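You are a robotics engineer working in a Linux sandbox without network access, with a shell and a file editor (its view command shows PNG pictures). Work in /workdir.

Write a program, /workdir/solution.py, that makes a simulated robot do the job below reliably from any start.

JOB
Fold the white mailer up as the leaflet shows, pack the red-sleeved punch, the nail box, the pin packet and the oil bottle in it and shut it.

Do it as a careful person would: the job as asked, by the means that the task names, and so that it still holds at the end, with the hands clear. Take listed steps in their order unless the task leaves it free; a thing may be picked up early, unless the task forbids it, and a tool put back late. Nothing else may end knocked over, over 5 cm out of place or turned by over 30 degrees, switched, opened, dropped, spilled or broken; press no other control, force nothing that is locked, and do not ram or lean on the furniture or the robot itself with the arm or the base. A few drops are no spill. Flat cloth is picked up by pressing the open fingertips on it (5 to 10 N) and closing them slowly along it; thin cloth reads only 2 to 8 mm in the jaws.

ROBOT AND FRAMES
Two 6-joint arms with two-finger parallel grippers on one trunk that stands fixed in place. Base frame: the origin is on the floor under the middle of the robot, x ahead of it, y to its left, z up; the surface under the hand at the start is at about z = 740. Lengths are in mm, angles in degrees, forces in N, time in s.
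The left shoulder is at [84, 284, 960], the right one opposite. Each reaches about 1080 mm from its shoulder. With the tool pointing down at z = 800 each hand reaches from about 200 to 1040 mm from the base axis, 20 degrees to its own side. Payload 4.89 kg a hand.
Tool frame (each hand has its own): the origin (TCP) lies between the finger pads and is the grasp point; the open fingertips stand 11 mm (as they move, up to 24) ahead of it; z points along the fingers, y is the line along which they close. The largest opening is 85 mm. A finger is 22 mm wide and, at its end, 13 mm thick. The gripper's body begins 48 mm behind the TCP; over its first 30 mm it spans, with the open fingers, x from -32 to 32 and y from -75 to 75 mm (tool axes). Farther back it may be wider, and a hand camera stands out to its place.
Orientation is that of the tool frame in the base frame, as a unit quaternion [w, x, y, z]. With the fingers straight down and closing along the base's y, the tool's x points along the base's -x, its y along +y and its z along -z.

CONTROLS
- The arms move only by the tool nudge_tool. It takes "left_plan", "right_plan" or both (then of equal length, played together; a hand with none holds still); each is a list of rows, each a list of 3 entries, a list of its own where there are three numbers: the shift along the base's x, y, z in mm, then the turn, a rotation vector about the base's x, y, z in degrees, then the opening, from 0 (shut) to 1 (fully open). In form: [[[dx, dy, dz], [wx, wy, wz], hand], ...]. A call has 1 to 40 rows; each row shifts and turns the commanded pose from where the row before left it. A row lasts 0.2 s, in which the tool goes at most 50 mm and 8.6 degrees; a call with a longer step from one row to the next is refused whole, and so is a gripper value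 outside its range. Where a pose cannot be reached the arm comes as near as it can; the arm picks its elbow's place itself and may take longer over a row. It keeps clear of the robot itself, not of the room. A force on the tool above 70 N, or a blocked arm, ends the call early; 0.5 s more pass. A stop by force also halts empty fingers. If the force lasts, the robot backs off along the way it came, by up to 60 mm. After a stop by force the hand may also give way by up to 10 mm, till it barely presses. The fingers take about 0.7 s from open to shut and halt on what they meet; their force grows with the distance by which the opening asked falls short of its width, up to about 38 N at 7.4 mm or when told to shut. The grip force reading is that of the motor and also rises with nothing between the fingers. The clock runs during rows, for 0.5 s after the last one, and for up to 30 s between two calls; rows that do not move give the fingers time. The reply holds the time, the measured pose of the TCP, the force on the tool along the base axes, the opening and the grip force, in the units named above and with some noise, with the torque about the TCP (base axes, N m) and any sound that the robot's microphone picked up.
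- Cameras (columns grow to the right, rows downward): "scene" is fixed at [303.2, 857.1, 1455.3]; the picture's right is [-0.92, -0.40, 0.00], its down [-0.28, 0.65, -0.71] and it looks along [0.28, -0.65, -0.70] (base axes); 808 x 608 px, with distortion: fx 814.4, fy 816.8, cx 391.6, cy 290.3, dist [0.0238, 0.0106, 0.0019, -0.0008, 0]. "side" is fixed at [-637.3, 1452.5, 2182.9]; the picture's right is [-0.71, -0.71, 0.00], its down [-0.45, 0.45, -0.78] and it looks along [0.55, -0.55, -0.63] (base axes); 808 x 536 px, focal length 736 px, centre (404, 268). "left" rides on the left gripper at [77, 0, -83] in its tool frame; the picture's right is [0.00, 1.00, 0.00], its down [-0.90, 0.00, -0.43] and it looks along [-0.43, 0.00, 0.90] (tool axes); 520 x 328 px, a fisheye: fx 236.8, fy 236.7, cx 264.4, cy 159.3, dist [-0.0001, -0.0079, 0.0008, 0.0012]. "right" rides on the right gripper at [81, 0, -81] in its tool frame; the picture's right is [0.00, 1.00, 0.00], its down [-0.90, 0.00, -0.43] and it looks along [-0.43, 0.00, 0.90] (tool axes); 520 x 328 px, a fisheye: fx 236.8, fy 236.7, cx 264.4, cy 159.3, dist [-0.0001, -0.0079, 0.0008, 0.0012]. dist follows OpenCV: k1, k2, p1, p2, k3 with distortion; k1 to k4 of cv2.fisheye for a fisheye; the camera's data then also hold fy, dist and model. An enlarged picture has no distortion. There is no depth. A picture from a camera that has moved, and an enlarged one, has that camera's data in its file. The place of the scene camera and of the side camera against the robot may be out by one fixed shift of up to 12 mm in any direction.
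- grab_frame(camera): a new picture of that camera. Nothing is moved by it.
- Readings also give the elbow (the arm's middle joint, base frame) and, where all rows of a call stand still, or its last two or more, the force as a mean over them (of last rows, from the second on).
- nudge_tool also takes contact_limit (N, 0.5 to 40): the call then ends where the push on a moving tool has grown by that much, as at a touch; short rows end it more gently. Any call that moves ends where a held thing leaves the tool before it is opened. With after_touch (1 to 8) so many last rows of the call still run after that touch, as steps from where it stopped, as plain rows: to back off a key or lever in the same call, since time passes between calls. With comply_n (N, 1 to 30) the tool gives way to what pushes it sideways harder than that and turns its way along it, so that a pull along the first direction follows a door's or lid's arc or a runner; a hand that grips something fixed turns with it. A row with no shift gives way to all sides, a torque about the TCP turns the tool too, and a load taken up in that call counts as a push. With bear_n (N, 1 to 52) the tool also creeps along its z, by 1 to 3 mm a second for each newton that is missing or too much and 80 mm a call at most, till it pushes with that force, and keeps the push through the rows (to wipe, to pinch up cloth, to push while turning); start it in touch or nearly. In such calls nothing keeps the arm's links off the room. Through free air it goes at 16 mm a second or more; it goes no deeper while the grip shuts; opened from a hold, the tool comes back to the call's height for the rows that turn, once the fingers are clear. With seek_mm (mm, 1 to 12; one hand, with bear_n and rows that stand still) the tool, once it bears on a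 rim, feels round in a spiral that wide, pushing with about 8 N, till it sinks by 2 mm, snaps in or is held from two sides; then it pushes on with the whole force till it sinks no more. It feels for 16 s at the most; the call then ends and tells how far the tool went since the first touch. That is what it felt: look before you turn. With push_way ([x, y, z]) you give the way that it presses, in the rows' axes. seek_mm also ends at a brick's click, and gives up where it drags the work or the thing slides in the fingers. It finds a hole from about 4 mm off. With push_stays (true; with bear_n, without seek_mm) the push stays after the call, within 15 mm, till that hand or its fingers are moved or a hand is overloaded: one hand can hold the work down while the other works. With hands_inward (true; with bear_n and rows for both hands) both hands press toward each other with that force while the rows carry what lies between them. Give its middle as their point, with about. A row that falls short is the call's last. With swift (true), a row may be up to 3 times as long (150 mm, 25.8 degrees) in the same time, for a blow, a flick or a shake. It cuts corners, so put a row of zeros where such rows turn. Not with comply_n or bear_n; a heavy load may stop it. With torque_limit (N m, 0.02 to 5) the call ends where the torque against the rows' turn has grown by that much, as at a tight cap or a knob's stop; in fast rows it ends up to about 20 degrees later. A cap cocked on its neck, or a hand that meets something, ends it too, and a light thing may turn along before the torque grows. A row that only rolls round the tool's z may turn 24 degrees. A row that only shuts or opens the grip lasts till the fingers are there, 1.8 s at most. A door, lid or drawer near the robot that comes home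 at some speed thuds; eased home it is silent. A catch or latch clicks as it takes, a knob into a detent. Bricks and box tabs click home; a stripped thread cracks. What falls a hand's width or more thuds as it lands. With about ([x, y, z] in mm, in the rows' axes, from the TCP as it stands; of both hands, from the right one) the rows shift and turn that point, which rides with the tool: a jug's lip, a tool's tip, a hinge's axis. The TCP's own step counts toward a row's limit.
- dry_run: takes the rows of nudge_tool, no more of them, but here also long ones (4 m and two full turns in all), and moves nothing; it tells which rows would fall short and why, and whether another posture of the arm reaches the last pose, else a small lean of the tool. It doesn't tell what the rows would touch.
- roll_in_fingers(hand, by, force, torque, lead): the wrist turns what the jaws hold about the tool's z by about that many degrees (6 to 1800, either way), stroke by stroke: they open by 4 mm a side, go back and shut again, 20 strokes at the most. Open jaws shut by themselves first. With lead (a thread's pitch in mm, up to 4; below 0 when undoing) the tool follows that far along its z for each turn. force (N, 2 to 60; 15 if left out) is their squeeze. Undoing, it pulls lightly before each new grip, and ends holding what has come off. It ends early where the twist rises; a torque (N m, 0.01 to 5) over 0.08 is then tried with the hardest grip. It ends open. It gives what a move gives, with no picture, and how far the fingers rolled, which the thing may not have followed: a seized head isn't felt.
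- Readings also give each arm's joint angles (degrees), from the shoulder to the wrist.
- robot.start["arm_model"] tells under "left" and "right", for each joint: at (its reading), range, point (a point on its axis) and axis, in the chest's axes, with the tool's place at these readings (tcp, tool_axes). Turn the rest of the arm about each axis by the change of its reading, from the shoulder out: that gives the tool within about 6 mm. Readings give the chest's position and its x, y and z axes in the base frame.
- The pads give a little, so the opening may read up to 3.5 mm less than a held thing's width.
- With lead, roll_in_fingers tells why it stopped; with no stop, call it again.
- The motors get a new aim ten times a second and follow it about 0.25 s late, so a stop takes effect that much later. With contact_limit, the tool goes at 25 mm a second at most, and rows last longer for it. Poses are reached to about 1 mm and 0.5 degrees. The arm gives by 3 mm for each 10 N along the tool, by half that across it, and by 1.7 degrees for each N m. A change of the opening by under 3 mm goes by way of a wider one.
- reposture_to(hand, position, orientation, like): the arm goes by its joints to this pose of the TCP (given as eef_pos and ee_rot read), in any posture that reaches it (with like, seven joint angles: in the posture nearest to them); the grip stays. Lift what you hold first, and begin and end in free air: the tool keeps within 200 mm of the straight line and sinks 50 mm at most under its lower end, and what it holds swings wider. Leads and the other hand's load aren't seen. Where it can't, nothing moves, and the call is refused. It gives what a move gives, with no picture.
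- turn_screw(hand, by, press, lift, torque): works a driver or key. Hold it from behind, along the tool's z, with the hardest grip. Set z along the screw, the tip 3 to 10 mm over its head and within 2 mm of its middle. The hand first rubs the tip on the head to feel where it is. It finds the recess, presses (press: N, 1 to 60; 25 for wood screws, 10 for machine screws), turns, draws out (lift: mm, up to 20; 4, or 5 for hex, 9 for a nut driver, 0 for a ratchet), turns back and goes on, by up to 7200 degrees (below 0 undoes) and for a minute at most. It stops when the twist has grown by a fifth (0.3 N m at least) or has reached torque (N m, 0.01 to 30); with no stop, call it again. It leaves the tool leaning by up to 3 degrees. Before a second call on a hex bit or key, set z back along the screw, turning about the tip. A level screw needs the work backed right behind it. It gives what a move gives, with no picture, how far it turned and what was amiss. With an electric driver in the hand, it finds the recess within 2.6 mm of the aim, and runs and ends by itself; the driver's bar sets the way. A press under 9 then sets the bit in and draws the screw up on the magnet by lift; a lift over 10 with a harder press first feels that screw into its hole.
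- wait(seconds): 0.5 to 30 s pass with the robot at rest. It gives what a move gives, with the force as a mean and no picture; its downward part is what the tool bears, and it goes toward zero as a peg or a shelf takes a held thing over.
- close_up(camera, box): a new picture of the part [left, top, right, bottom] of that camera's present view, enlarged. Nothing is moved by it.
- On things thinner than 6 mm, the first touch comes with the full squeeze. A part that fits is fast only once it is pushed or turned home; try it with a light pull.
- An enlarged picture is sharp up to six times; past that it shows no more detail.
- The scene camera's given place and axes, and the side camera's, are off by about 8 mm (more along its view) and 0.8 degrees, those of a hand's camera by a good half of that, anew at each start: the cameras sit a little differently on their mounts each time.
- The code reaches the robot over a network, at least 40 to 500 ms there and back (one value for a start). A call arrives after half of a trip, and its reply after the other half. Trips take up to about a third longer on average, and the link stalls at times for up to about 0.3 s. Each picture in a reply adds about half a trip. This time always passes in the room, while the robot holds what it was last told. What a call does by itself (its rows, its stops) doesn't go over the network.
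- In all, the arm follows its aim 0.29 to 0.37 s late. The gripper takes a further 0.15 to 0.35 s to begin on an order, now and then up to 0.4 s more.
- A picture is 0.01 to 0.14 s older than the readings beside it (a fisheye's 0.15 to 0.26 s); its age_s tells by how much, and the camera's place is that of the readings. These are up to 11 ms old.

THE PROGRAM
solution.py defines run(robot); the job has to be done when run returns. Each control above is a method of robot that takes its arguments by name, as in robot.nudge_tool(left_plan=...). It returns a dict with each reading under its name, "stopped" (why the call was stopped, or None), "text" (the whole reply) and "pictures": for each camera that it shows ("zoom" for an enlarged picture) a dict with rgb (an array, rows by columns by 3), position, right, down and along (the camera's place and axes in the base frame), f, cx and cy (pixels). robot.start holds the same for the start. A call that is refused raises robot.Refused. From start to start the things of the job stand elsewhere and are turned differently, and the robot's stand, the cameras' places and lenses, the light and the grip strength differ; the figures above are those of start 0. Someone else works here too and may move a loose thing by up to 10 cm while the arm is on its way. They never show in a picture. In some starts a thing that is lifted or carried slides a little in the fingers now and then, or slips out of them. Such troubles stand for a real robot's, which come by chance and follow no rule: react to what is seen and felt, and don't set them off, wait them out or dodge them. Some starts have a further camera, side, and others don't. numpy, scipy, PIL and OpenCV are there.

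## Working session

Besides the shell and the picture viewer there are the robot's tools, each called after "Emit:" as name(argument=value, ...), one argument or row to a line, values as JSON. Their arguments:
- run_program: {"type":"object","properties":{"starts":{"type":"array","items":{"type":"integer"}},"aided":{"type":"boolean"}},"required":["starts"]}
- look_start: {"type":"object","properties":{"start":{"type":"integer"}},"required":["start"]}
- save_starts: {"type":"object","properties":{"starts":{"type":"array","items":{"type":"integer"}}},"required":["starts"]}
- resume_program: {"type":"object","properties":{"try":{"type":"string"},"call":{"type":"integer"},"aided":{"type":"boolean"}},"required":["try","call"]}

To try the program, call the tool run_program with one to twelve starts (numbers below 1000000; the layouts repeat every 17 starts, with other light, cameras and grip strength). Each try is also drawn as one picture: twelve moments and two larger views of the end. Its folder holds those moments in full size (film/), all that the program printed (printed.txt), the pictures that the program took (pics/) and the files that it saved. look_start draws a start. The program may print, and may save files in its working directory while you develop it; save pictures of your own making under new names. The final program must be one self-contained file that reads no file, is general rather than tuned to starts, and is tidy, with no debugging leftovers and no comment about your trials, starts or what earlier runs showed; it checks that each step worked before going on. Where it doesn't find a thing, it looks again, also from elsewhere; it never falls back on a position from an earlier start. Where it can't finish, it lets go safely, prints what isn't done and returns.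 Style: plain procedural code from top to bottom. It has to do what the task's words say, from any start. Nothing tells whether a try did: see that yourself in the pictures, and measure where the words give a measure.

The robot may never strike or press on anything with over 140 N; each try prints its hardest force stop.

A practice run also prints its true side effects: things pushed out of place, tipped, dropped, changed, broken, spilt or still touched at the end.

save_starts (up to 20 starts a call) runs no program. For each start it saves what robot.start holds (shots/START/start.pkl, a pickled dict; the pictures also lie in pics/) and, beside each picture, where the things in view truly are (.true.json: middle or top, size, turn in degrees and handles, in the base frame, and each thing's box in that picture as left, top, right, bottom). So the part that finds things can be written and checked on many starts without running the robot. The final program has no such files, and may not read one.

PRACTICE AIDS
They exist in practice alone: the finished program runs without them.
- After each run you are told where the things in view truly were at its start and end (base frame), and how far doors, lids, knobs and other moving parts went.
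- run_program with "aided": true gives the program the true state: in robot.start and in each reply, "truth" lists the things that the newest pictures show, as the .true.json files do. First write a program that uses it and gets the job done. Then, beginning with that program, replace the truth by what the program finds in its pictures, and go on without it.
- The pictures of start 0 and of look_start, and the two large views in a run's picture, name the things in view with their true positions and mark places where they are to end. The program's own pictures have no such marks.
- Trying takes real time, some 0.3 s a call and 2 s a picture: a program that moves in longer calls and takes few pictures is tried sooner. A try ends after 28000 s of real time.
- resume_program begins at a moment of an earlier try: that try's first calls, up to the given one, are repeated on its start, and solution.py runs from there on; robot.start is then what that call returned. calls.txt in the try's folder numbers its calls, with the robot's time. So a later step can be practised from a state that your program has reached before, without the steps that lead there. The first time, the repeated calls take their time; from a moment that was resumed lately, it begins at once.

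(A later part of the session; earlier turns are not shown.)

```bash
cd /workdir; cat src/e_fold.py src/f_pack.py
```

```text
# ---------------------------------------------------------------- folding the tray
# Card springs back, so each crease is bent well past its place and held there for a while.

def named(part):
    return ('right ' if now.side > 0 else 'left ') + part


def angle_of(name):
    return now.box.folds.get(name, 0)


def on_wall(angle, radius, face=-CARD / 2):
    """How far out from its crease and how high a point on a wall's outer face is."""
    return radius * cos(angle) - face * sin(angle), CARD / 2 + radius * sin(angle) + face * cos(angle)


def at_slots(height, opening=26, rows=1, u=101):
    return at((u, 0, height), leaning(45, (-1, 0, 0), (1, 0, 0)), opening, x=-11, rows=rows)


def pinch_slots(hand):
    """Let the fingertips' corners drop into the two slots of one side and grip the card between them."""
    move({hand: over(hand, at_slots(24, 48, u=103), 160)})
    press_at(hand, at_slots(7, 48, u=103), 5)
    sweep = [shifted(hand, -6 * now.side * now.axes[:, 0], 4), shifted(hand, 0, 4)]
    bear(hand, 5, sweep + [stay(8, 26), stay(4)])
    check_hold(hand, 33, 41, 'the slots')


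def under_front(angle):
    axes, (out, z) = leaning(35, (0, -1, 0)), on_wall(angle, 60)
    overlap = axes[:, 2] if angle < 55 else vec(0, cos(angle), -sin(angle))
    return at(vec(85, -59 - out, z) + 10 * overlap, axes, x=-11)


def under_lid(angle, away=0):
    point = vec(72, 59 + 195 * cos(angle) + 8 * sin(angle), 195 * sin(angle) - 14 * cos(angle))
    return at(point + away * flat(22), leaning(48, flat(22), UP), x=11)


def start_walls():
    """Lift the blank, put the other hand's fingers under a wall, lay the blank down and raise that wall."""
    holder, folder = work_on(1)
    axes = leaning(35, (0, -1, 0))
    pinch_slots(holder)
    if angle_of('front') < 15:
        move({holder: [at_slots(45, rows=4)]})
        move({folder: over(folder, at((85, -150, 25), axes, x=-11), 160) + [under_front(24)]})
        move({holder: [at_slots(3, rows=8), stay(1)]})
        bear(holder, 15)
        move({folder: [under_front(a) for a in range(28, 73, 4)] + [stay(2)] + [under_front(a) for a in range(64, 23, -8)]
              + [at((85, -135, 35), axes, x=-11), at((100, -130, 110), leaning(15, (0, -1, 0)), x=-11)]})
        now.box.folds['front'] = 31
    if angle_of('back') < 15:
        move({holder: [at_slots(55, rows=5)]})
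        move({folder: [at((230, -100, 130), UPRIGHT, x=-11), at((200, 250, 130), leaning(48, flat(22), UP), x=11),
                       under_lid(10, 60), under_lid(10)]})
        move({holder: [at_slots(3, rows=8), stay(1)]})
        bear(holder, 15)
        move({folder: [under_lid(a) for a in range(14, 83, 4)] + [stay(3)] + [under_lid(a) for a in range(70, 25, -6)]
              + [under_lid(25, 70), under_lid(25, 110), at((260, 130, 170), leaning(20, flat(22), UP))]})
        now.box.folds['back'] = 31
    let_go(holder, 48, 60)


def stand_back_wall(folder):
    def on_lid(angle, radius, lean=0):
        out, z = on_wall(angle, radius)
        return at((70, 59 + out, z), leaning(lean, flat(22), (-1, 0, 0)), y=-8)

    def on_back(angle, radius, u=-30):
        out, z = on_wall(angle, radius)
        return at((u, 59 + out, z), leaning(25, (0, 1, 0), (-1, 0, 0)), y=8)

    low = min(25, angle_of('back') - 5)
    move({folder: over(folder, under_lid(low, 110), 200) + [under_lid(low, 70), under_lid(low)]
          + [under_lid(a) for a in range(25, 91, 5)]
          + [on_lid(a, 195, 1.2 * max(0, 130 - a)) for a in range(95, 136, 5)]})
    move({folder: [on_back(133, 190, 60), on_back(131, 60), on_back(140, 50), on_back(147, 50), stay(30),
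                   on_back(131, 60), on_back(125, 190, 60)] + [on_lid(a, 200) for a in range(120, 89, -10)]
          + [on_lid(70, 220), on_lid(80, 290), at((70, 90, 315), pointing((-1, 0, 0)))]}, step=25)
    now.box.folds['back'] = 85


def stand_front_wall(folder):
    def on_front(angle):
        out, z = on_wall(angle, 60 if angle < 90 else 48)
        return at((-70, -59 - out, z - 12 * (angle < 90)), UPRIGHT, x=-11)

    move({folder: [at((0, -140, 300), UPRIGHT, x=-11), at((-70, -140, 20), UPRIGHT, x=-11)]
          + [on_front(a) for a in range(25, 151, 5)] + [stay(34)] + [on_front(a) for a in range(143, 59, -10)]
          + [at((0, -100, 150), UPRIGHT, x=-11)]})
    now.box.folds['front'] = 84


def stand_walls():
    """Hold the blank down by its left panel and bend the back and the front wall until they stay up."""
    holder, folder = work_on(1)
    axes = leaning(12, (-1, 0, 0))
    move({holder: over(holder, at((-205, 0, 24), axes, FULL, x=11), 190)})
    press_at(holder, at((-205, 0, 7), axes, FULL, x=11), 30)
    if angle_of('back') < 70:
        stand_back_wall(folder)
    if angle_of('front') < 70:
        stand_front_wall(folder)
    let_go(holder, FULL)


def at_front_wall(z, opening=0, out=0, rows=1):
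    """The fingers astride the front wall, which leans out by this angle."""
    lean = turn((1, 0, 0), out)
    return at(vec(-50, -59, 0) + lean @ (0, 0, z), lean @ leaning(8, (-1, 0, 0)), opening, x=11, rows=rows)


def hold_front_wall(hand, out):
    move({hand: over(hand, at_front_wall(80, 40, 4), 160)})
    feel_along(hand, [at_front_wall(45, 40, 4)])
    move({hand: [at_front_wall(30, 40, 4), at_front_wall(10, 14, out, 4), at_front_wall(7, 0, out, 4), stay(1)]})
    bear(hand, 20)
    check_hold(hand, 1.5, 6, 'the front wall')


def fold_ears(side):
    """Sweep the two ears of one side round with the shut fingers."""
    def behind_front_ear(angle, z=24):
        radius, corner = 45 if angle <= 90 else 38, 11 * np.clip((90 - angle) / 10, -1, 1) + 8 * (80 < angle < 100)
        return at((117.8 + radius * cos(angle) + 1.5 * sin(angle), -59 + radius * sin(angle) - 1.5 * cos(angle) - corner, z),
                  UPRIGHT)

    def behind_back_ear(angle):
        radius, corner = 46 if angle <= 90 else 38, 11 * np.clip((90 - angle) / 10, -1, 1) + 8 * (80 < angle < 100)
        facing = min(angle + 15, 90)
        point = vec(104.8, 61.5, 24) + radius * flat(-angle) + 1.5 * flat(90 - angle)
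        return at(point + 13 * flat(90 - facing) - corner * flat(-facing), leaning(30 - facing / 9, flat(-facing)))

    holder, folder = work_on(side)
    hold_front_wall(holder, 0)
    move({folder: over(folder, behind_front_ear(-20, 90), 160) + [behind_front_ear(a) for a in range(-20, 141, 10)]
          + [behind_front_ear(148), stay(25)] + [behind_front_ear(a) for a in range(140, 59, -20)]
          + [behind_front_ear(50, 110)]})
    now.box.folds[named('front ear')] = 72
    outward = leaning(30, (1, 0, 0))
    move({folder: [at((215, 0, 110), leaning(20, (1, 0, 0))), at((215, 95, 60), outward), at((155, 95, 24), outward)]
          + [behind_back_ear(a) for a in range(0, 151, 10)] + [stay(25)] + [behind_back_ear(a) for a in range(140, 59, -20)]
          + [at((175, 15, 40), leaning(20, (0, -1, 0))), at((200, 0, 130), UPRIGHT)]})
    now.box.folds[named('back ear')] = 72
    let_go(holder, 30)


def raise_side(side):
    """Tip the tray up, put the fingers under the side panel, set the tray down and bend the outer wall up.

    The front wall is held leaning out: that lifts its ear, which would else jam against the rising wall.
    """
    def under(u, z, lean=55, rows=1):
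        return at((u, -15, z), leaning(lean, (1, 0, 0), (-1, 0, 1)), x=11, rows=rows)

    def on_arc(angle):
        out, z = on_wall(angle, 78)
        return under(108.3 + out, z, np.interp(angle, (60, 90), (55, 40)))

    holder, folder = work_on(side)
    hold_front_wall(holder, 10)
    place, axes, _ = now.aim[holder]
    place = place + 5 * UP
    move({holder: [(place + 24 * UP, turn(now.axes[:, 1], -7 * side) @ axes, None, 5)],
          folder: over(folder, under(255, 50), 130) + [under(255, 22, rows=3)]})
    move({folder: [under(210, 22, rows=2)]})
    move({holder: [(place, axes, None, 6), stay(1)]})
    bear(holder, 20)
    move({folder: [under(202, 48, rows=5), under(185, 50, rows=4)] + [on_arc(a) for a in range(42, 91, 4)]
          + [stay(8), under(160, 75, 40), under(240, 85, 30), at((245, -15, 110), pointing((-1, -1, 0)))]})
    move({holder: [at_front_wall(7, 0, -1, 5), stay(1)]})
    now.box.folds.update({named('outer'): 40, named('front ear'): 86, named('back ear'): 80})
    let_go(holder, 34)


def hold_left_wall(hand):
    def at_wall(v, z, opening=0, rows=1):
        return at((-105, v, z), leaning(10, (0, -1, 0)), opening, rows=rows)

    move({hand: over(hand, at_wall(-15, 85, 34), 160)})
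    feel_along(hand, [at_wall(-8, 50, 34)])
    move({hand: [at_wall(0, 20, 34, 2), at_wall(0, 20, rows=4), stay(2)]})
    check_hold(hand, 7, 13, 'the left wall')
    bear(hand, 20)


def hold_back_ear(hand):
    """Grip the far side's back ear and tip it down until the back wall is almost upright.

    If that wall leans out, its ear props up the double wall's top; if it leans in, its own edge does.
    """
    def at_ear(u, v, z, opening=0, tipped=0, rows=1):
        tip = turn((1, 0, 0), tipped)
        return at(vec(u, 59, 0) + tip @ (0, v - 59, z), tip @ leaning(5, (0, -1, 0)), opening, rows=rows)

    move({hand: over(hand, at_ear(-111, 15, 90, 32), 160)})
    feel_along(hand, [at_ear(-111, 30, 34, 32)])
    move({hand: [at_ear(-105.5, 30, 32, rows=6), stay(3)]})
    check_hold(hand, 1.5, 6, 'the back ear')
    move({hand: [at_ear(-105.5, 30, 32, 0, 86 - angle_of('back'), 5)]})
    bear(hand, 14)


def roll_side(side):
    """Roll the inner wall over the ears, squeeze it against the outer wall and press its tabs home."""
    def pushing(u, z, opening=0, lean=0, rows=1):
        return at((u, 0, z), leaning(lean, (1, 0, 0), (0, -1, 0)), opening, y=-opening / 2, rows=rows)

    def beyond(u, z, opening=0, lean=0, rows=1):
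        return at((u, 0, z), leaning(lean, (1, 0, 0), (0, -1, 0)), opening, y=opening / 2 + 13, rows=rows)

    def astride(inner, outer, z, rows=1):
        return at(((inner + outer) / 2, 0, z), UPRIGHT, outer - inner, rows=rows)

    holder, folder = work_on(side)
    (hold_left_wall if side > 0 else hold_back_ear)(holder)
    if angle_of(named('top')) + angle_of(named('inner')) < 70:
        move({folder: over(folder, beyond(235, 45, 0, 25), 200)
              + [beyond(200, 52, 0, 25, 2), beyond(185, 66, 0, 18, 2), beyond(160, 80, 0, 6, 4), beyond(130, 92, rows=3), beyond(110, 96, rows=3)]
              + [beyond(105 - (33 + a / 12) * sin(a) + 3 * cos(a), 64 + 33 * cos(a) + 2 * sin(a), min(38, a))
                 for a in range(0, 91, 10)] + [stay(2)] + [astride(100 - 47 * sin(a), 113, 62 - 47 * cos(a)) for a in (75, 70)]})
    else:
        move({folder: over(folder, pushing(165, 90, FULL, 25), 200)
              + [pushing(160, 38, FULL, 25, 4), pushing(111, 46, FULL, 25, 8), pushing(111, 46, 55, 25, 3), astride(57, 113, 42, 6)]})
    move({folder: [astride(100 - 47 * sin(a), 113, 62 - 47 * cos(a)) for a in range(65, 24, -5)] + [astride(82, 112, 17), stay(2)]})
    now.clicks = 0
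    now.box.folds.update({named(part): 89 for part in ('outer', 'top', 'inner', 'front ear', 'back ear')}, back=88)
    move({folder: [astride(90, 110, 20.5, 4), astride(96, 110, 22.5, 4), astride(100, 110, 24, 4),
                   astride(105, 105, 24, 5), stay(2)]})
    move({folder: [astride(105, 105, 16, 3), stay(1)]})
    move({folder: [astride(98, 112, 20, 5), astride(90, 120, 85, 2)]})
    for v, newtons in ((0, 20), (-28, 30), (28, 30)):
        above, on = (at((103, v, z), leaning(10, (0, -1, 0)), rows=3) for z in (85, 71))
        move({folder: [above, on, stay(1)]})
        bear(folder, newtons / 2)
        bear(folder, newtons)
        move({folder: [above]})
        if now.clicks > 1:
            break
    let_go(holder, 14)


def carry_tray(place):
    """Take the tray by its front wall to another place, just clear of the table."""
    holder, other = work_on(1)
    park(other)
    hold_front_wall(holder, 5)
    move({holder: [at_front_wall(19, 0, 8, 3)]})
    set_frame(place, -90)
    move({holder: [at_front_wall(19, 0, 8, 3), at_front_wall(7, 0, 5, 3), stay(1)]}, step=15, swing=3)
    let_go(holder, 34)


# ---------------------------------------------------------------- picking and packing

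SPOTS = {'punch': (0, -24), 'nail box': (-32, 21), 'pin packet': (26, 26), 'oil bottle': (42, 21)}


def grip_point(name, thing):
    """Where the fingertips go: on the punch at the inner end of its sleeve, on the others at the middle."""
    x, y, _ = thing.centre + 17 * (name == 'punch') * thing.way
    return vec(x, y, TABLE + (13 if name == 'punch' else 8))


def best_grip(hand, name, lean, field):
    thing = now.things[name]
    poses = [tip_at(grip_point(name, thing), leaning(lean, s * thing.way), thing.size[1] + 24) for s in (1, -1)]
    costs = [pose_cost(hand, field, *pose[:3]) + abs(posture(hand, *pose[:2])[1]) / 100 for pose in poses]
    return poses[np.argmin(costs)][1], min(costs)


def pick(hand, name, lean):
    """Look at a thing from just above it and grip it. Tells whether its way points to the camera's side."""
    for _ in range(4):
        before = now.things[name]
        axes = best_grip(hand, name, lean, obstacles(without=name))[0]
        hover = tip_at(grip_point(name, before) + 130 * UP, pointing(axes[:, 0]), FULL)
        move({hand: over(hand, hover, 320) + [stay(3)]})
        thing = now.things[name] = spot_thing(name, [snap(hand)], before.centre) or find_thing(name, [])
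        if np.linalg.norm(thing.centre - before.centre) < 20 and abs(thing.way @ before.way) > cos(15):
            break
    else:
        raise Trouble(f'the {name} was not seen clearly')
    forward = np.sign(thing.way @ axes[:, 0])
    point, axes, across = grip_point(name, thing), leaning(lean, forward * thing.way), thing.size[1]
    move({hand: [tip_at(point + (thing.size[2] + 12) * UP, axes, across + 24, 3)]})
    feel_along(hand, [tip_at(point, axes, across + 24)], 8)
    move({hand: [tip_at(point, axes, across - 2, 3), stay(3, 0), stay(1)]})
    check_hold(hand, across - 7, across + 4, f'the {name}')
    return forward


def carry_thing(hand, name, goal):
    """Carry what is held to a pose, at that pose's height and by the freest of a few ways."""
    (start, _, _), (end, axes, _, _), field = now.aim[hand], goal, obstacles(without=name)
    lift = [shifted(hand, 15 * UP, 2), (vec(*start[:2], end[2]), None, 0, 2)]
    ways = [lift + [(vec(x, y, end[2]), turned, 0, 1), (end, axes, 0, 1)]
            for x in (start[0], end[0], 480, 560) for y in (start[1], end[1]) for turned in (None, axes)]

    def cost(way):
        poses = interpolate(hand, way, 35, 8)
        return path_cost(pose_cost(hand, field, *map(np.array, zip(*poses)))) + len(poses) / 20

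    move({hand: min(ways, key=cost)}, step=35)


def set_down(hand, way, opening):
    """Lower what is held along a way until it touches, and open the fingers there."""
    move({hand: [(place, axes, 0, rows) for place, axes, _, rows in way]}, contact_limit=6)
    now.held.clear()
    move({hand: [shifted(hand, UP), stay(4, opening), shifted(hand, 30 * UP, 3)]})


def shift_thing(name, centre, way):
    pick('left', name, 0)
    thing, field = now.things[name], obstacles(without=name)
    point, across = vec(*centre[:2], TABLE + 8), thing.size[1]
    axes = min((pointing(way), pointing(-way)), key=lambda axes: abs(posture('left', point, axes)[1])
               + 100 * pose_cost('left', field, *tip_at(point, axes, across + 24)[:3]))
    carry_thing('left', name, tip_at(point + 40 * UP, axes, across))
    move({'left': [tip_at(point + 12 * UP, axes, across)[:2] + (0, 2)]})
    set_down('left', [tip_at(point, axes, across)], across + 16)
    thing.centre, thing.way = vec(*centre[:2], thing.centre[2]), way


def in_tray(name, forward, z, du=0, rows=1):
    """The pose that holds a thing at this height over its place in the tray."""
    work_on(1)
    axes = pointing((1, 0, 0)) if name == 'punch' else leaning(18, (0, -1, 0))
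    off_middle = -10 * forward * (name in ('punch', 'oil bottle')) * unit(axes[:, 0] * (1, 1, 0))
    return at(vec(*SPOTS[name], z) + (du, 0, 0) + off_middle, axes, now.things[name].size[1])[:2] + (0, rows)


def put_in(hand, name, forward):
    """Lower a thing into the tray. The pin packet is slid along to make room for the bottle."""
    slide = [in_tray(name, forward, 12.5, -32)] if name == 'pin packet' else []
    move({hand: [in_tray(name, forward, 100, 250 if hand == 'right' else -250), in_tray(name, forward, 100)]}, step=35)
    set_down(hand, [in_tray(name, forward, 18 if name == 'punch' else 12.5)] + slide, now.things[name].size[1] + 7)
    if name == 'punch':
        move({hand: [at((-10 * forward, v, z), leaning(lean, (0, -1, 0), (1, 0, 0)), rows=rows) for v, z, lean, rows in
                     ((-24, 60, 0, 1), (-15, 60, 12, 3), (22, 55, 25, 2), (22, 18, 25, 3), (-4, 17, 12, 8),
                      (-4, 17, 12, 2), (5, 18, 15, 2), (0, 130, 15, 2))]})
    else:
        move({hand: [shifted(hand, 90 * UP, 2)]})
    move({hand: [at((190 if hand == 'right' else -190, -40, 180), now.axes.T @ now.aim[hand][1], 40)]})


def is_in_tray(name, views):
    """Whether the thing's colour, for the white bottle that of its nozzle, shows between the tray's walls."""
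    points = grid(np.arange(-98, 99, 2), np.arange(-56, 57, 2), [15]) @ now.axes.T + now.origin
    colour, least = ('green', 5) if name == 'oil bottle' else (THINGS[name][0], 80)
    return max(lookup(getattr(view, colour), project(view, points)).sum() for view in views) >= least


def pack(name):
    hand = 'right' if name == 'punch' else 'left'
    for _ in range(5):
        try:
            forward = pick(hand, name, 0 if name == 'punch' else 18)
            carry_thing(hand, name, in_tray(name, forward, 100, 250 if hand == 'right' else -250))
            put_in(hand, name, forward)
        except Trouble as trouble:
            print(f'Packing the {name}: {trouble}')
            withdraw()
        if is_in_tray(name, look_at_mailer()):
            del now.things[name]
            return
    raise Trouble(f'the {name} could not be packed')
```

```bash
cd /workdir; cat src/g_shut.py src/h_plan.py src/i_run.py
```

```text
# ---------------------------------------------------------------- shutting the lid
# Here the lid's lean is counted from the upright toward the front wall.

def lid_way(lean):
    return vec(0, -sin(lean), cos(lean))


def on_lid(lean, reach):
    return vec(0, 61, 62.5) + reach * lid_way(lean)


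def on_tuck(lean, bent, reach, u, face=0):
    return on_lid(lean, 115) + reach * lid_way(lean + bent) + face * lid_way(lean + bent + 90) + (u, 0, 0)


def fold_wings():
    """Grip both wings from above, turn them in and lower the lid until they are between the side walls."""
    def at_wing(side, lean, bent, opening=0, away=0, rows=1):
        work_on(side)
        outward = vec(cos(bent), 0, 0) + sin(bent) * lid_way(lean + 90)
        axes = pointing(outward, -lid_way(lean) * cos(12) - outward * sin(12))
        return at(on_lid(lean, 76) + (96.8, 0, 0) + 26 * outward - away * axes[:, 2], axes, opening, rows=rows)

    def both(*poses):
        move({hand: [at_wing(side, *pose) for pose in poses] for hand, side in zip(HANDS, (-1, 1))})

    lean = angle_of('back') + angle_of('lid') - 88
    bent = {side: angle_of(name) for side, name in ((-1, 'left wing'), (1, 'right wing'))}
    sides = dict(zip(HANDS, (-1, 1)))
    move({hand: over(hand, at_wing(side, lean, bent[side], 36, 60), 240)
          + [at_wing(side, lean, bent[side], 36, rows=3), at_wing(side, lean, bent[side], rows=4), stay(2)]
          for hand, side in sides.items()})
    for hand in HANDS:
        check_hold(hand, 1.5, 6, 'its wing')
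    both(*[(0, a) for a in range(6, 97, 6) if a > min(bent.values())])
    both(*[(a, 95 if a < 40 else 92) for a in range(4, 57, 4)], (56, 92, 0, 0, 10))
    now.held.clear()
    both((56, 90, 24, 0, 3), (50, 90, 24, 70, 3), (20, 60, 24, 110))
    now.box.folds.update({'lid': 34, 'left wing': 86, 'right wing': 86})
    for hand, side in sides.items():
        work_on(side)
        move({hand: [at((210, -50, 250), UPRIGHT, 24)]})


def back_up(hand):
    """Stand the open fingers behind the back wall, so that the light box cannot slide away."""
    z = unit((0.3, -0.72, -1))
    axes = pointing(np.cross(np.cross(z, (0, -1, 0)), z), z)
    move({hand: [at((-270, -20, 200), UPRIGHT, 76)]
          + [at(point, axes, 76, x=11, rows=rows) for point, rows in
             (((-240, 110, 120), 1), ((15, 100, 80), 1), ((15, 80, 42), 3), ((15, 62.5, 42), 4))] + [stay(1)]})


def crease_tuck(hand, lean):
    """Grip the tuck from the side and bend it in."""
    def at_tuck(lean, bent, opening=0, away=0, rows=1):
        way = lid_way(lean + bent)
        axes = pointing(way, vec(-cos(22), 0, 0) + sin(22) * way)
        return at(on_tuck(lean, bent, 46, 74) - away * axes[:, 2], axes, opening, rows=rows)

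    aside = leaning(50, (1, 0.7, 0), (0, -1, 0))
    move({hand: [at((230, 20, 230), aside, 76), at_tuck(lean, 0, 76, 60), at_tuck(lean, 0, 76, rows=3),
                 at_tuck(lean, 0, rows=7), stay(2)]})
    check_hold(hand, 1.5, 6, 'the tuck')
    move({hand: [at_tuck(35 + a / 10, a) for a in range(5, 71, 5)]
          + [at_tuck(43.5, 85, rows=4), at_tuck(44.7, 97, rows=4), stay(3), at_tuck(38, 50, rows=8)]})
    now.held.clear()
    move({hand: [at_tuck(38, 50, 24, rows=3), at_tuck(38, 50, 24, 60, 2), at((200, -50, 220), aside, 46)]})
    now.box.folds['tuck'] = 50


def shut_lid():
    """Crease the tuck, steer it behind the front wall with one finger and press the lid down."""
    def finger(point, lean=20, opening=46, which=1, rows=1):
        axes = leaning(lean, (0, -1, 0), (1, 0, 0))
        return at(point, axes, opening, y=which * opening / 2 * np.sign(-axes[1, 1]), rows=rows)

    def behind_tuck(bent, above=0, rows=1):
        return finger(on_tuck(33 + 0.22 * (bent - 45), bent, 38, 35, -1.5) + above * UP, rows=rows)

    fence, folder = work_on(-1)
    back_up(fence)
    if angle_of('tuck') < 30:
        crease_tuck(folder, angle_of('lid') + angle_of('back') - 86.5)
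    move({folder: [finger((150, -70, 195)), behind_tuck(45, 25), behind_tuck(45, rows=3)]
          + [behind_tuck(a) for a in range(50, 116, 5)]
          + [stay(1), finger((35, -47, 82), rows=6), finger((35, -49, 70), rows=5), stay(1)]})
    resync(fence)
    move({folder: [finger((35, -6, 85), 0, 72, -1, 6), stay(1)],
          fence: [shifted(fence, now.axes @ (0, 25, 10), 3), shifted(fence, now.axes @ (100, 40, 100), 3)]})
    move({folder: [finger((35, -6, 66), 0, 72, -1, 8), stay(1)]})
    bear(folder, 12, [stay(15)])
    move({folder: [shifted(folder, 15 * UP, 5), shifted(folder, 100 * UP, 2)], fence: [at((-220, 20, 200), UPRIGHT, 76)]})
    now.box.folds.update(back=91, lid=87, tuck=92)


# ---------------------------------------------------------------- room on the table

CELL = 5
CELLS = grid(np.arange(100, 1200, CELL), np.arange(-850, 950, CELL), [TABLE]).reshape(220, -1, 3)
LEVELS = np.array([8, 24, 42, 60] + list(range(80, 301, 20)), np.float32)


def cells(points):
    index = np.rint((points[..., :2] - CELLS[0, 0, :2]) / CELL).astype(np.int32)
    return np.clip(index[..., 0], 0, CELLS.shape[0] - 1), np.clip(index[..., 1], 0, CELLS.shape[1] - 1)


def distance_from(mask):
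    return cv2.distanceTransform((mask == 0).astype(np.uint8), cv2.DIST_L2, 5).clip(0, 400) * CELL


def raised(heights, points, height):
    """A height map with a block of this height standing over the points."""
    block = np.zeros_like(heights)
    cv2.fillConvexPoly(block, cv2.convexHull(np.stack(cells(points)[::-1], -1)), float(height))
    return np.maximum(heights, block)


def footprint(name, thing):
    """Points over a thing's footprint; the punch's takes in its shaft and its rest."""
    length, across, ahead = (176, 54, 27) if name == 'punch' else (*thing.size[:2], 0)
    if name == 'oil bottle':
        length, ahead = 72, 10
    local = grid(np.linspace(-length / 2, length / 2, 5) + ahead, (-across / 2, across / 2))
    return thing.centre + local @ np.stack([thing.way, np.cross(UP, thing.way)])


def with_things(heights, without=None):
    for name, thing in now.things.items():
        if name != without:
            heights = raised(heights, footprint(name, thing), thing.size[2] + 6 * (name == 'punch'))
    return heights


def with_mailer(heights, box):
    points, _, owners, _ = pose_mailer(box)
    for name in PANELS:
        heights = raised(heights, points[owners == name], points[owners == name, 2].max() - TABLE)
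    return heights


def map_table(views):
    """Whatever is not wood, mailer or thing is an obstacle; white ones rise backward like the leaflet."""
    def count(masks):
        return sum(lookup(mask, project(view, CELLS)).astype(int) for view, mask in zip(views, masks))

    def solid(mask, size):
        return cv2.morphologyEx(mask.astype(np.uint8), cv2.MORPH_OPEN, np.ones((size, size), np.uint8))

    wood, shown = count([view.wood for view in views]), count([np.ones_like(view.wood) for view in views])
    _, labels, stats, _ = cv2.connectedComponentsWithStats(solid(wood > 0.55 * shown, 5))
    empty = np.zeros(wood.shape, np.float32)
    table = raised(empty, CELLS[labels == 1 + stats[1:, cv2.CC_STAT_AREA].argmax()], 1)
    now.inland = distance_from(table == 0)
    known = distance_from(with_mailer(with_things(empty), now.box)) < 12
    taken = solid(np.maximum.accumulate(now.inland > 15, 0) & (wood == 0) & ~known, 3)
    depth = np.cumsum(taken, 0)
    depth -= np.maximum.accumulate(depth * (taken == 0), 0)
    least = np.where(distance_from(count([view.card for view in views]) > 0.55 * shown) < 25, 20, 85)
    now.fixed = (np.clip(1.5 * CELL * depth, least, 280) * taken).astype(np.float32)


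def field_of(heights):
    """For each level, how far each cell is from what stands that high."""
    return np.stack([distance_from(heights > low) for low in [0, *LEVELS[:-1]]], -1)


def obstacles(without=None):
    return field_of(with_mailer(with_things(now.fixed, without), now.box))


def gap(field, points):
    return np.hypot(field[cells(points)], np.maximum(points[..., 2:].astype(np.float32) - TABLE - LEVELS, 0)).min(-1)


def hand_balls(hand, place, axes, opening):
    """The middles and radii of balls that cover the hand and the wrist, and the arm's strain."""
    opening = np.asarray(opening, float)
    half, reach = opening / 2, finger_reach(opening)
    parts = [(0, s * y, z, r) for s in (1, -1) for y, z, r in ((half + 5, reach - 10, 11), (half + 16, reach - 50, 16), (56, -72, 23))]
    parts += [(0, 0, -75, 34), (0, 0, -140, 45), (78, 0, -88, 28)]
    local = np.stack([np.stack(np.broadcast_arrays(*part, opening), -1) for part in parts], -2)
    strain, _, wrist = posture(hand, place, axes)
    middles = place[..., None, :] + local[..., :3] @ np.swapaxes(axes, -1, -2)
    return np.concatenate([middles, wrist], -2), np.array([part[3] for part in parts] + [58] * 3), strain


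def pose_cost(hand, field, place, axes, opening, margin=20):
    """How far the hand comes within the margin of an obstacle, or the arm is past its easy range."""
    middles, radii, strain = hand_balls(hand, place, axes, opening)
    return np.maximum((margin + radii - gap(field, middles)).max(-1), strain)


def path_cost(costs):
    return costs.max(-1) + 3 * costs.mean(-1)


def rehearse(steps, place, folds):
    """The poses of each hand and the mailer's points in these steps at this place. Nothing moves."""
    kept = dict(now.aim), now.box, now.origin, now.axes
    set_frame(place, -90)
    now.box = SimpleNamespace(origin=now.origin, axes=now.axes, folds=dict(folds))
    now.rehearsal, points = {hand: [] for hand in HANDS}, []
    go_to(beside_mailer())
    now.rehearsal = {hand: [] for hand in HANDS}
    for step, arguments, _ in steps:
        points.append(pose_mailer(now.box)[0][::3])
        step(*arguments)
        go_to(beside_mailer())
    result = SimpleNamespace(hands={hand: [np.array(part) for part in zip(*poses[::2])] for hand, poses in now.rehearsal.items()},
                             mailer=np.unique(np.vstack(points), axis=0), box=now.box)
    (now.aim, now.box, now.origin, now.axes), now.rehearsal = kept, None
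    return result


def choose_place(steps, folds, wish):
    """The place nearest to the wished one at which these steps keep clear of what must not be moved."""
    trial = rehearse(steps, wish, folds)
    field = field_of(raised(now.fixed, footprint('punch', now.things['punch']), 38))

    def cost(shift):
        floor = trial.box.origin + shift + grid((-60, 60), (-110, 110), [0])
        return (sum(path_cost(pose_cost(hand, field, place + shift, axes, opening, 25))
                    for hand, (place, axes, opening) in trial.hands.items())
                + path_cost(np.maximum(25 - gap(field, trial.mailer + shift), 0))
                + 3 * max(0, 15 - now.inland[cells(floor)].min()) + np.linalg.norm(shift * (2, 1, 0)) / 40)

    best = np.zeros(3)
    for step, count in ((30, 8), (10, 2)):
        best = min(best + step * grid(range(-2, 3), range(-count, count + 1), [0]), key=cost)
    return wish + best[:2]


def clear_the_way(trials):
    """Move aside each small thing that lies where the work will go on, or where it would be hard to pick up."""
    busy = np.zeros(now.fixed.shape, np.uint8)
    for trial in trials:
        balls = [hand_balls(hand, *poses)[:2] for hand, poses in trial.hands.items()] + [(trial.mailer, 8)]
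        for middles, radii in balls:
            radii = np.broadcast_to(radii, middles.shape[:-1])
            low = middles[..., 2] - radii < TABLE + 36
            for x, y, radius in zip(*cells(middles[low]), radii[low]):
                cv2.circle(busy, (int(y), int(x)), int(np.ceil(radius / CELL)), 1, -1)
    room = distance_from(busy)
    for name in sorted(list(THINGS)[1:], key=lambda name: -now.things[name].centre[1]):
        for _ in range(3):
            thing, here = now.things[name], obstacles(without=name)
            later = field_of(with_mailer(with_things(now.fixed, name), trials[-1].box))
            others = np.array([other.centre for other in now.things.values() if other is not thing])

            def cost(centres, way, spare):
                points = footprint(name, SimpleNamespace(centre=centres[:, None], way=way, size=thing.size))
                tips = centres * (1, 1, 0) + (TABLE + 8) * UP
                grips = [pose_cost('left', later, *tip_at(tips, leaning(18, s * way), thing.size[1] + 24)[:3], spare) for s in (1, -1)]
                return np.maximum(spare - room[cells(points)].min(-1), 0) + np.minimum(*grips), points

            if cost(thing.centre[None], thing.way, 8)[0][0] < 1:
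                break
            centres, options = grid(range(400, 820, 15), range(0, 720, 15), [thing.centre[2]]), []
            for way in map(flat, range(0, 180, 30)):
                costs, points = cost(centres, way, 30)
                apart = np.linalg.norm(centres[:, None] - others, axis=-1).min(-1)
                costs += (np.maximum(25 - here[cells(points)][..., 0].min(-1), 0) + np.maximum(100 - apart, 0)
                          + 3 * np.maximum(25 - now.inland[cells(points)].min(-1), 0)
                          + np.linalg.norm(centres - thing.centre, axis=-1) / 100)
                options.append((costs.min(), centres[costs.argmin()], way))
            try:
                shift_thing(name, *min(options, key=lambda option: option[0])[1:])
                break
            except Trouble as trouble:
                print(f'Moving the {name} aside: {trouble}')
                withdraw()
        else:
            raise Trouble(f'the {name} could not be moved aside')


def move_blank(routes, height):
    """Carry the blank at this height along the cheapest route, with the hand and the slots that suit it best.

    A route is an extra cost and the poses (x, y, yaw) that the blank passes through.
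    """
    field, options = field_of(with_things(now.fixed)), []
    blank = pose_mailer(SimpleNamespace(origin=0.6 * height * UP, axes=np.eye(3), folds={}))[0][::8]
    grips = {}
    for side in (1, -1):
        work_on(side)
        place, axes, _, _ = at_slots(height)
        grips[side] = now.axes.T @ (place - now.origin), now.axes.T @ axes
    for extra, poses in routes:
        poses = np.array([(*now.origin[:2], heading(now.axes[:, 0])), *poses])
        path = np.vstack([np.linspace(a, b, int(np.linalg.norm((b - a) / (25, 25, 6))) + 2) for a, b in zip(poses, poses[1:])])
        turns = spin(np.outer(np.radians(path[:, 2]), UP))
        origins = path * (1, 1, 0) + TABLE * UP
        extra += path_cost(np.maximum(30 - gap(field, origins[:, None] + blank @ turns.swapaxes(1, 2)), 0).max(-1)) + len(path) / 10
        options += [(extra + 2 * path_cost(pose_cost(hand, field, origins + turns @ place, turns @ axes, 36)), hand, side, path)
                    for hand in HANDS for side, (place, axes) in grips.items()]
    _, hand, side, path = min(options, key=lambda option: option[0])
    park(HANDS[hand == 'left'])
    work_on(side)
    pinch_slots(hand)
    way = [at_slots(height, rows=6)]
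    for x, y, yaw in path:
        set_frame((x, y), yaw)
        way.append(at_slots(height))
    move({hand: way + [stay(2), at_slots(12, rows=6), at_slots(5, rows=2)]}, step=25, swing=6.5)
    let_go(hand, 48, 60)


def free_blank():
    """Slide the blank out from anything that it lies against, so that it can be lifted."""
    if distance_from(now.fixed)[cells(pose_mailer(now.box)[0])].min() > 25:
        return False
    move_blank([(0, [(*(now.origin + 110 * flat(way))[:2], heading(now.axes[:, 0]))]) for way in range(0, 360, 15)], 9)
    return True


def bring_blank(place):
    """Bring the blank to its place with the front wall toward the robot; if it lies far out, in two goes."""
    yaw = heading(now.axes[:, 0])
    turned = yaw + wrap(-90 - yaw)
    vias = [now.origin[:2], place, *grid(range(420, 701, 70), range(-200, 151, 70))]
    routes = [(0, [(*via, yaw), (*via, goal), (*place, goal)]) for via in vias for goal in (turned - 360, turned, turned + 360)
              if abs(goal - yaw) < 330]
    move_blank(routes + [(60, [(*via, yaw)]) for via in grid((560, 620), (-100, -30, 40))], 75)


# ---------------------------------------------------------------- the job
# A step comes with its arguments and the least angles at which it must leave its creases.

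FIRST_FOLDS = (
    (start_walls, (), {'front': 15, 'back': 15}),
    (stand_walls, (), {'front': 70, 'back': 70}),
    (fold_ears, (1,), {'right front ear': 45, 'right back ear': 45}),
    (fold_ears, (-1,), {'left front ear': 45, 'left back ear': 45}),
    (raise_side, (-1,), {'left outer': 25, 'left top': -20, 'back': 60}))
LAST_FOLDS = (
    (raise_side, (1,), {'right outer': 25, 'right top': -20, 'back': 60}),
    (roll_side, (-1,), {'left outer': 80, 'left top': 20, 'left inner': 60, 'back': 60}),
    (roll_side, (1,), {'right outer': 80, 'right top': 20, 'right inner': 60}))
SHUTTING = (
    (fold_wings, (), {'lid': 22, 'left wing': 70, 'right wing': 70}),
    (shut_lid, (), {'lid': 80, 'tuck': 70}))


def work_through(steps):
    """Do each step and look at what it did; try again where it fell short."""
    for step, arguments, least in steps:
        for _ in range(3):
            try:
                step(*arguments)
            except Trouble as trouble:
                print(f'{step.__name__}: {trouble}')
                withdraw()
            look_at_mailer(least)
            short = [name for name, angle in least.items() if angle_of(name) < angle]
            if not short:
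                break
        else:
            raise Trouble(f'not folded far enough: {", ".join(short)}')


def take_to(place, carry):
    """Carry the mailer until it is seen at its place."""
    for _ in range(6):
        if np.linalg.norm(now.origin[:2] - place) < 15 and abs(wrap(heading(now.axes[:, 0]) + 90)) < 5:
            return
        try:
            carry(place)
        except Trouble as trouble:
            print(f'Carrying the mailer: {trouble}')
            withdraw()
        look_at_mailer()
    raise Trouble('the mailer could not be brought to its place')


def survey():
    views = calibrate() + look(STATIONS[0]) + look(STATIONS[1])
    now.things = {name: find_thing(name, views) for name in THINGS}
    map_table(views)


def make_room():
    """Choose where to fold the first side, where the last and where to pack, and clear these places."""
    first = choose_place(FIRST_FOLDS, {}, vec(570, -20))
    trials = [rehearse(FIRST_FOLDS, first, {})]
    second = choose_place(LAST_FOLDS, trials[0].box.folds, first)
    trials.append(rehearse(((carry_tray, (second,), {}),) + LAST_FOLDS, first, trials[0].box.folds))
    packing = tuple((put_in, (HANDS[name == 'punch'], name, 1), {}) for name in THINGS) + SHUTTING
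    third = choose_place(packing, trials[1].box.folds, vec(590, min(second[1], 30)))
    trials.append(rehearse(((carry_tray, (third,), {}),) + packing, second, trials[1].box.folds))
    trials[2].box.folds = trials[1].box.folds
    trials[2].box.origin = vec(*third, TABLE)
    clear_the_way(trials)
    return first, second, third


def run(robot):
    vars(now).update(robot=robot, reply=robot.start, held={}, clicks=0, rehearsal=None, wood={}, calibrated=False,
                     mount={hand: np.zeros(6) for hand in HANDS}, side=1, things={})
    now.aim = {hand: (*measured(hand), min(FULL, width(hand))) for hand in HANDS}
    undone = ['folding the mailer', *(f'packing the {name}' for name in THINGS), 'shutting the lid']
    try:
        find_blank()
        survey()
        for _ in range(2):
            if not free_blank():
                break
            survey()
        first, second, third = make_room()
        look_at_mailer()
        take_to(first, bring_blank)
        work_through(FIRST_FOLDS)
        take_to(second, carry_tray)
        work_through(LAST_FOLDS)
        undone.pop(0)
        take_to(third, carry_tray)
        for name in THINGS:
            pack(name)
            undone.pop(0)
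        work_through(SHUTTING)
        print('The mailer is folded, packed and shut.')
    except Trouble as trouble:
        withdraw()
        print(f'Stopped because {trouble}. Not done: {", ".join(undone)}.')
```

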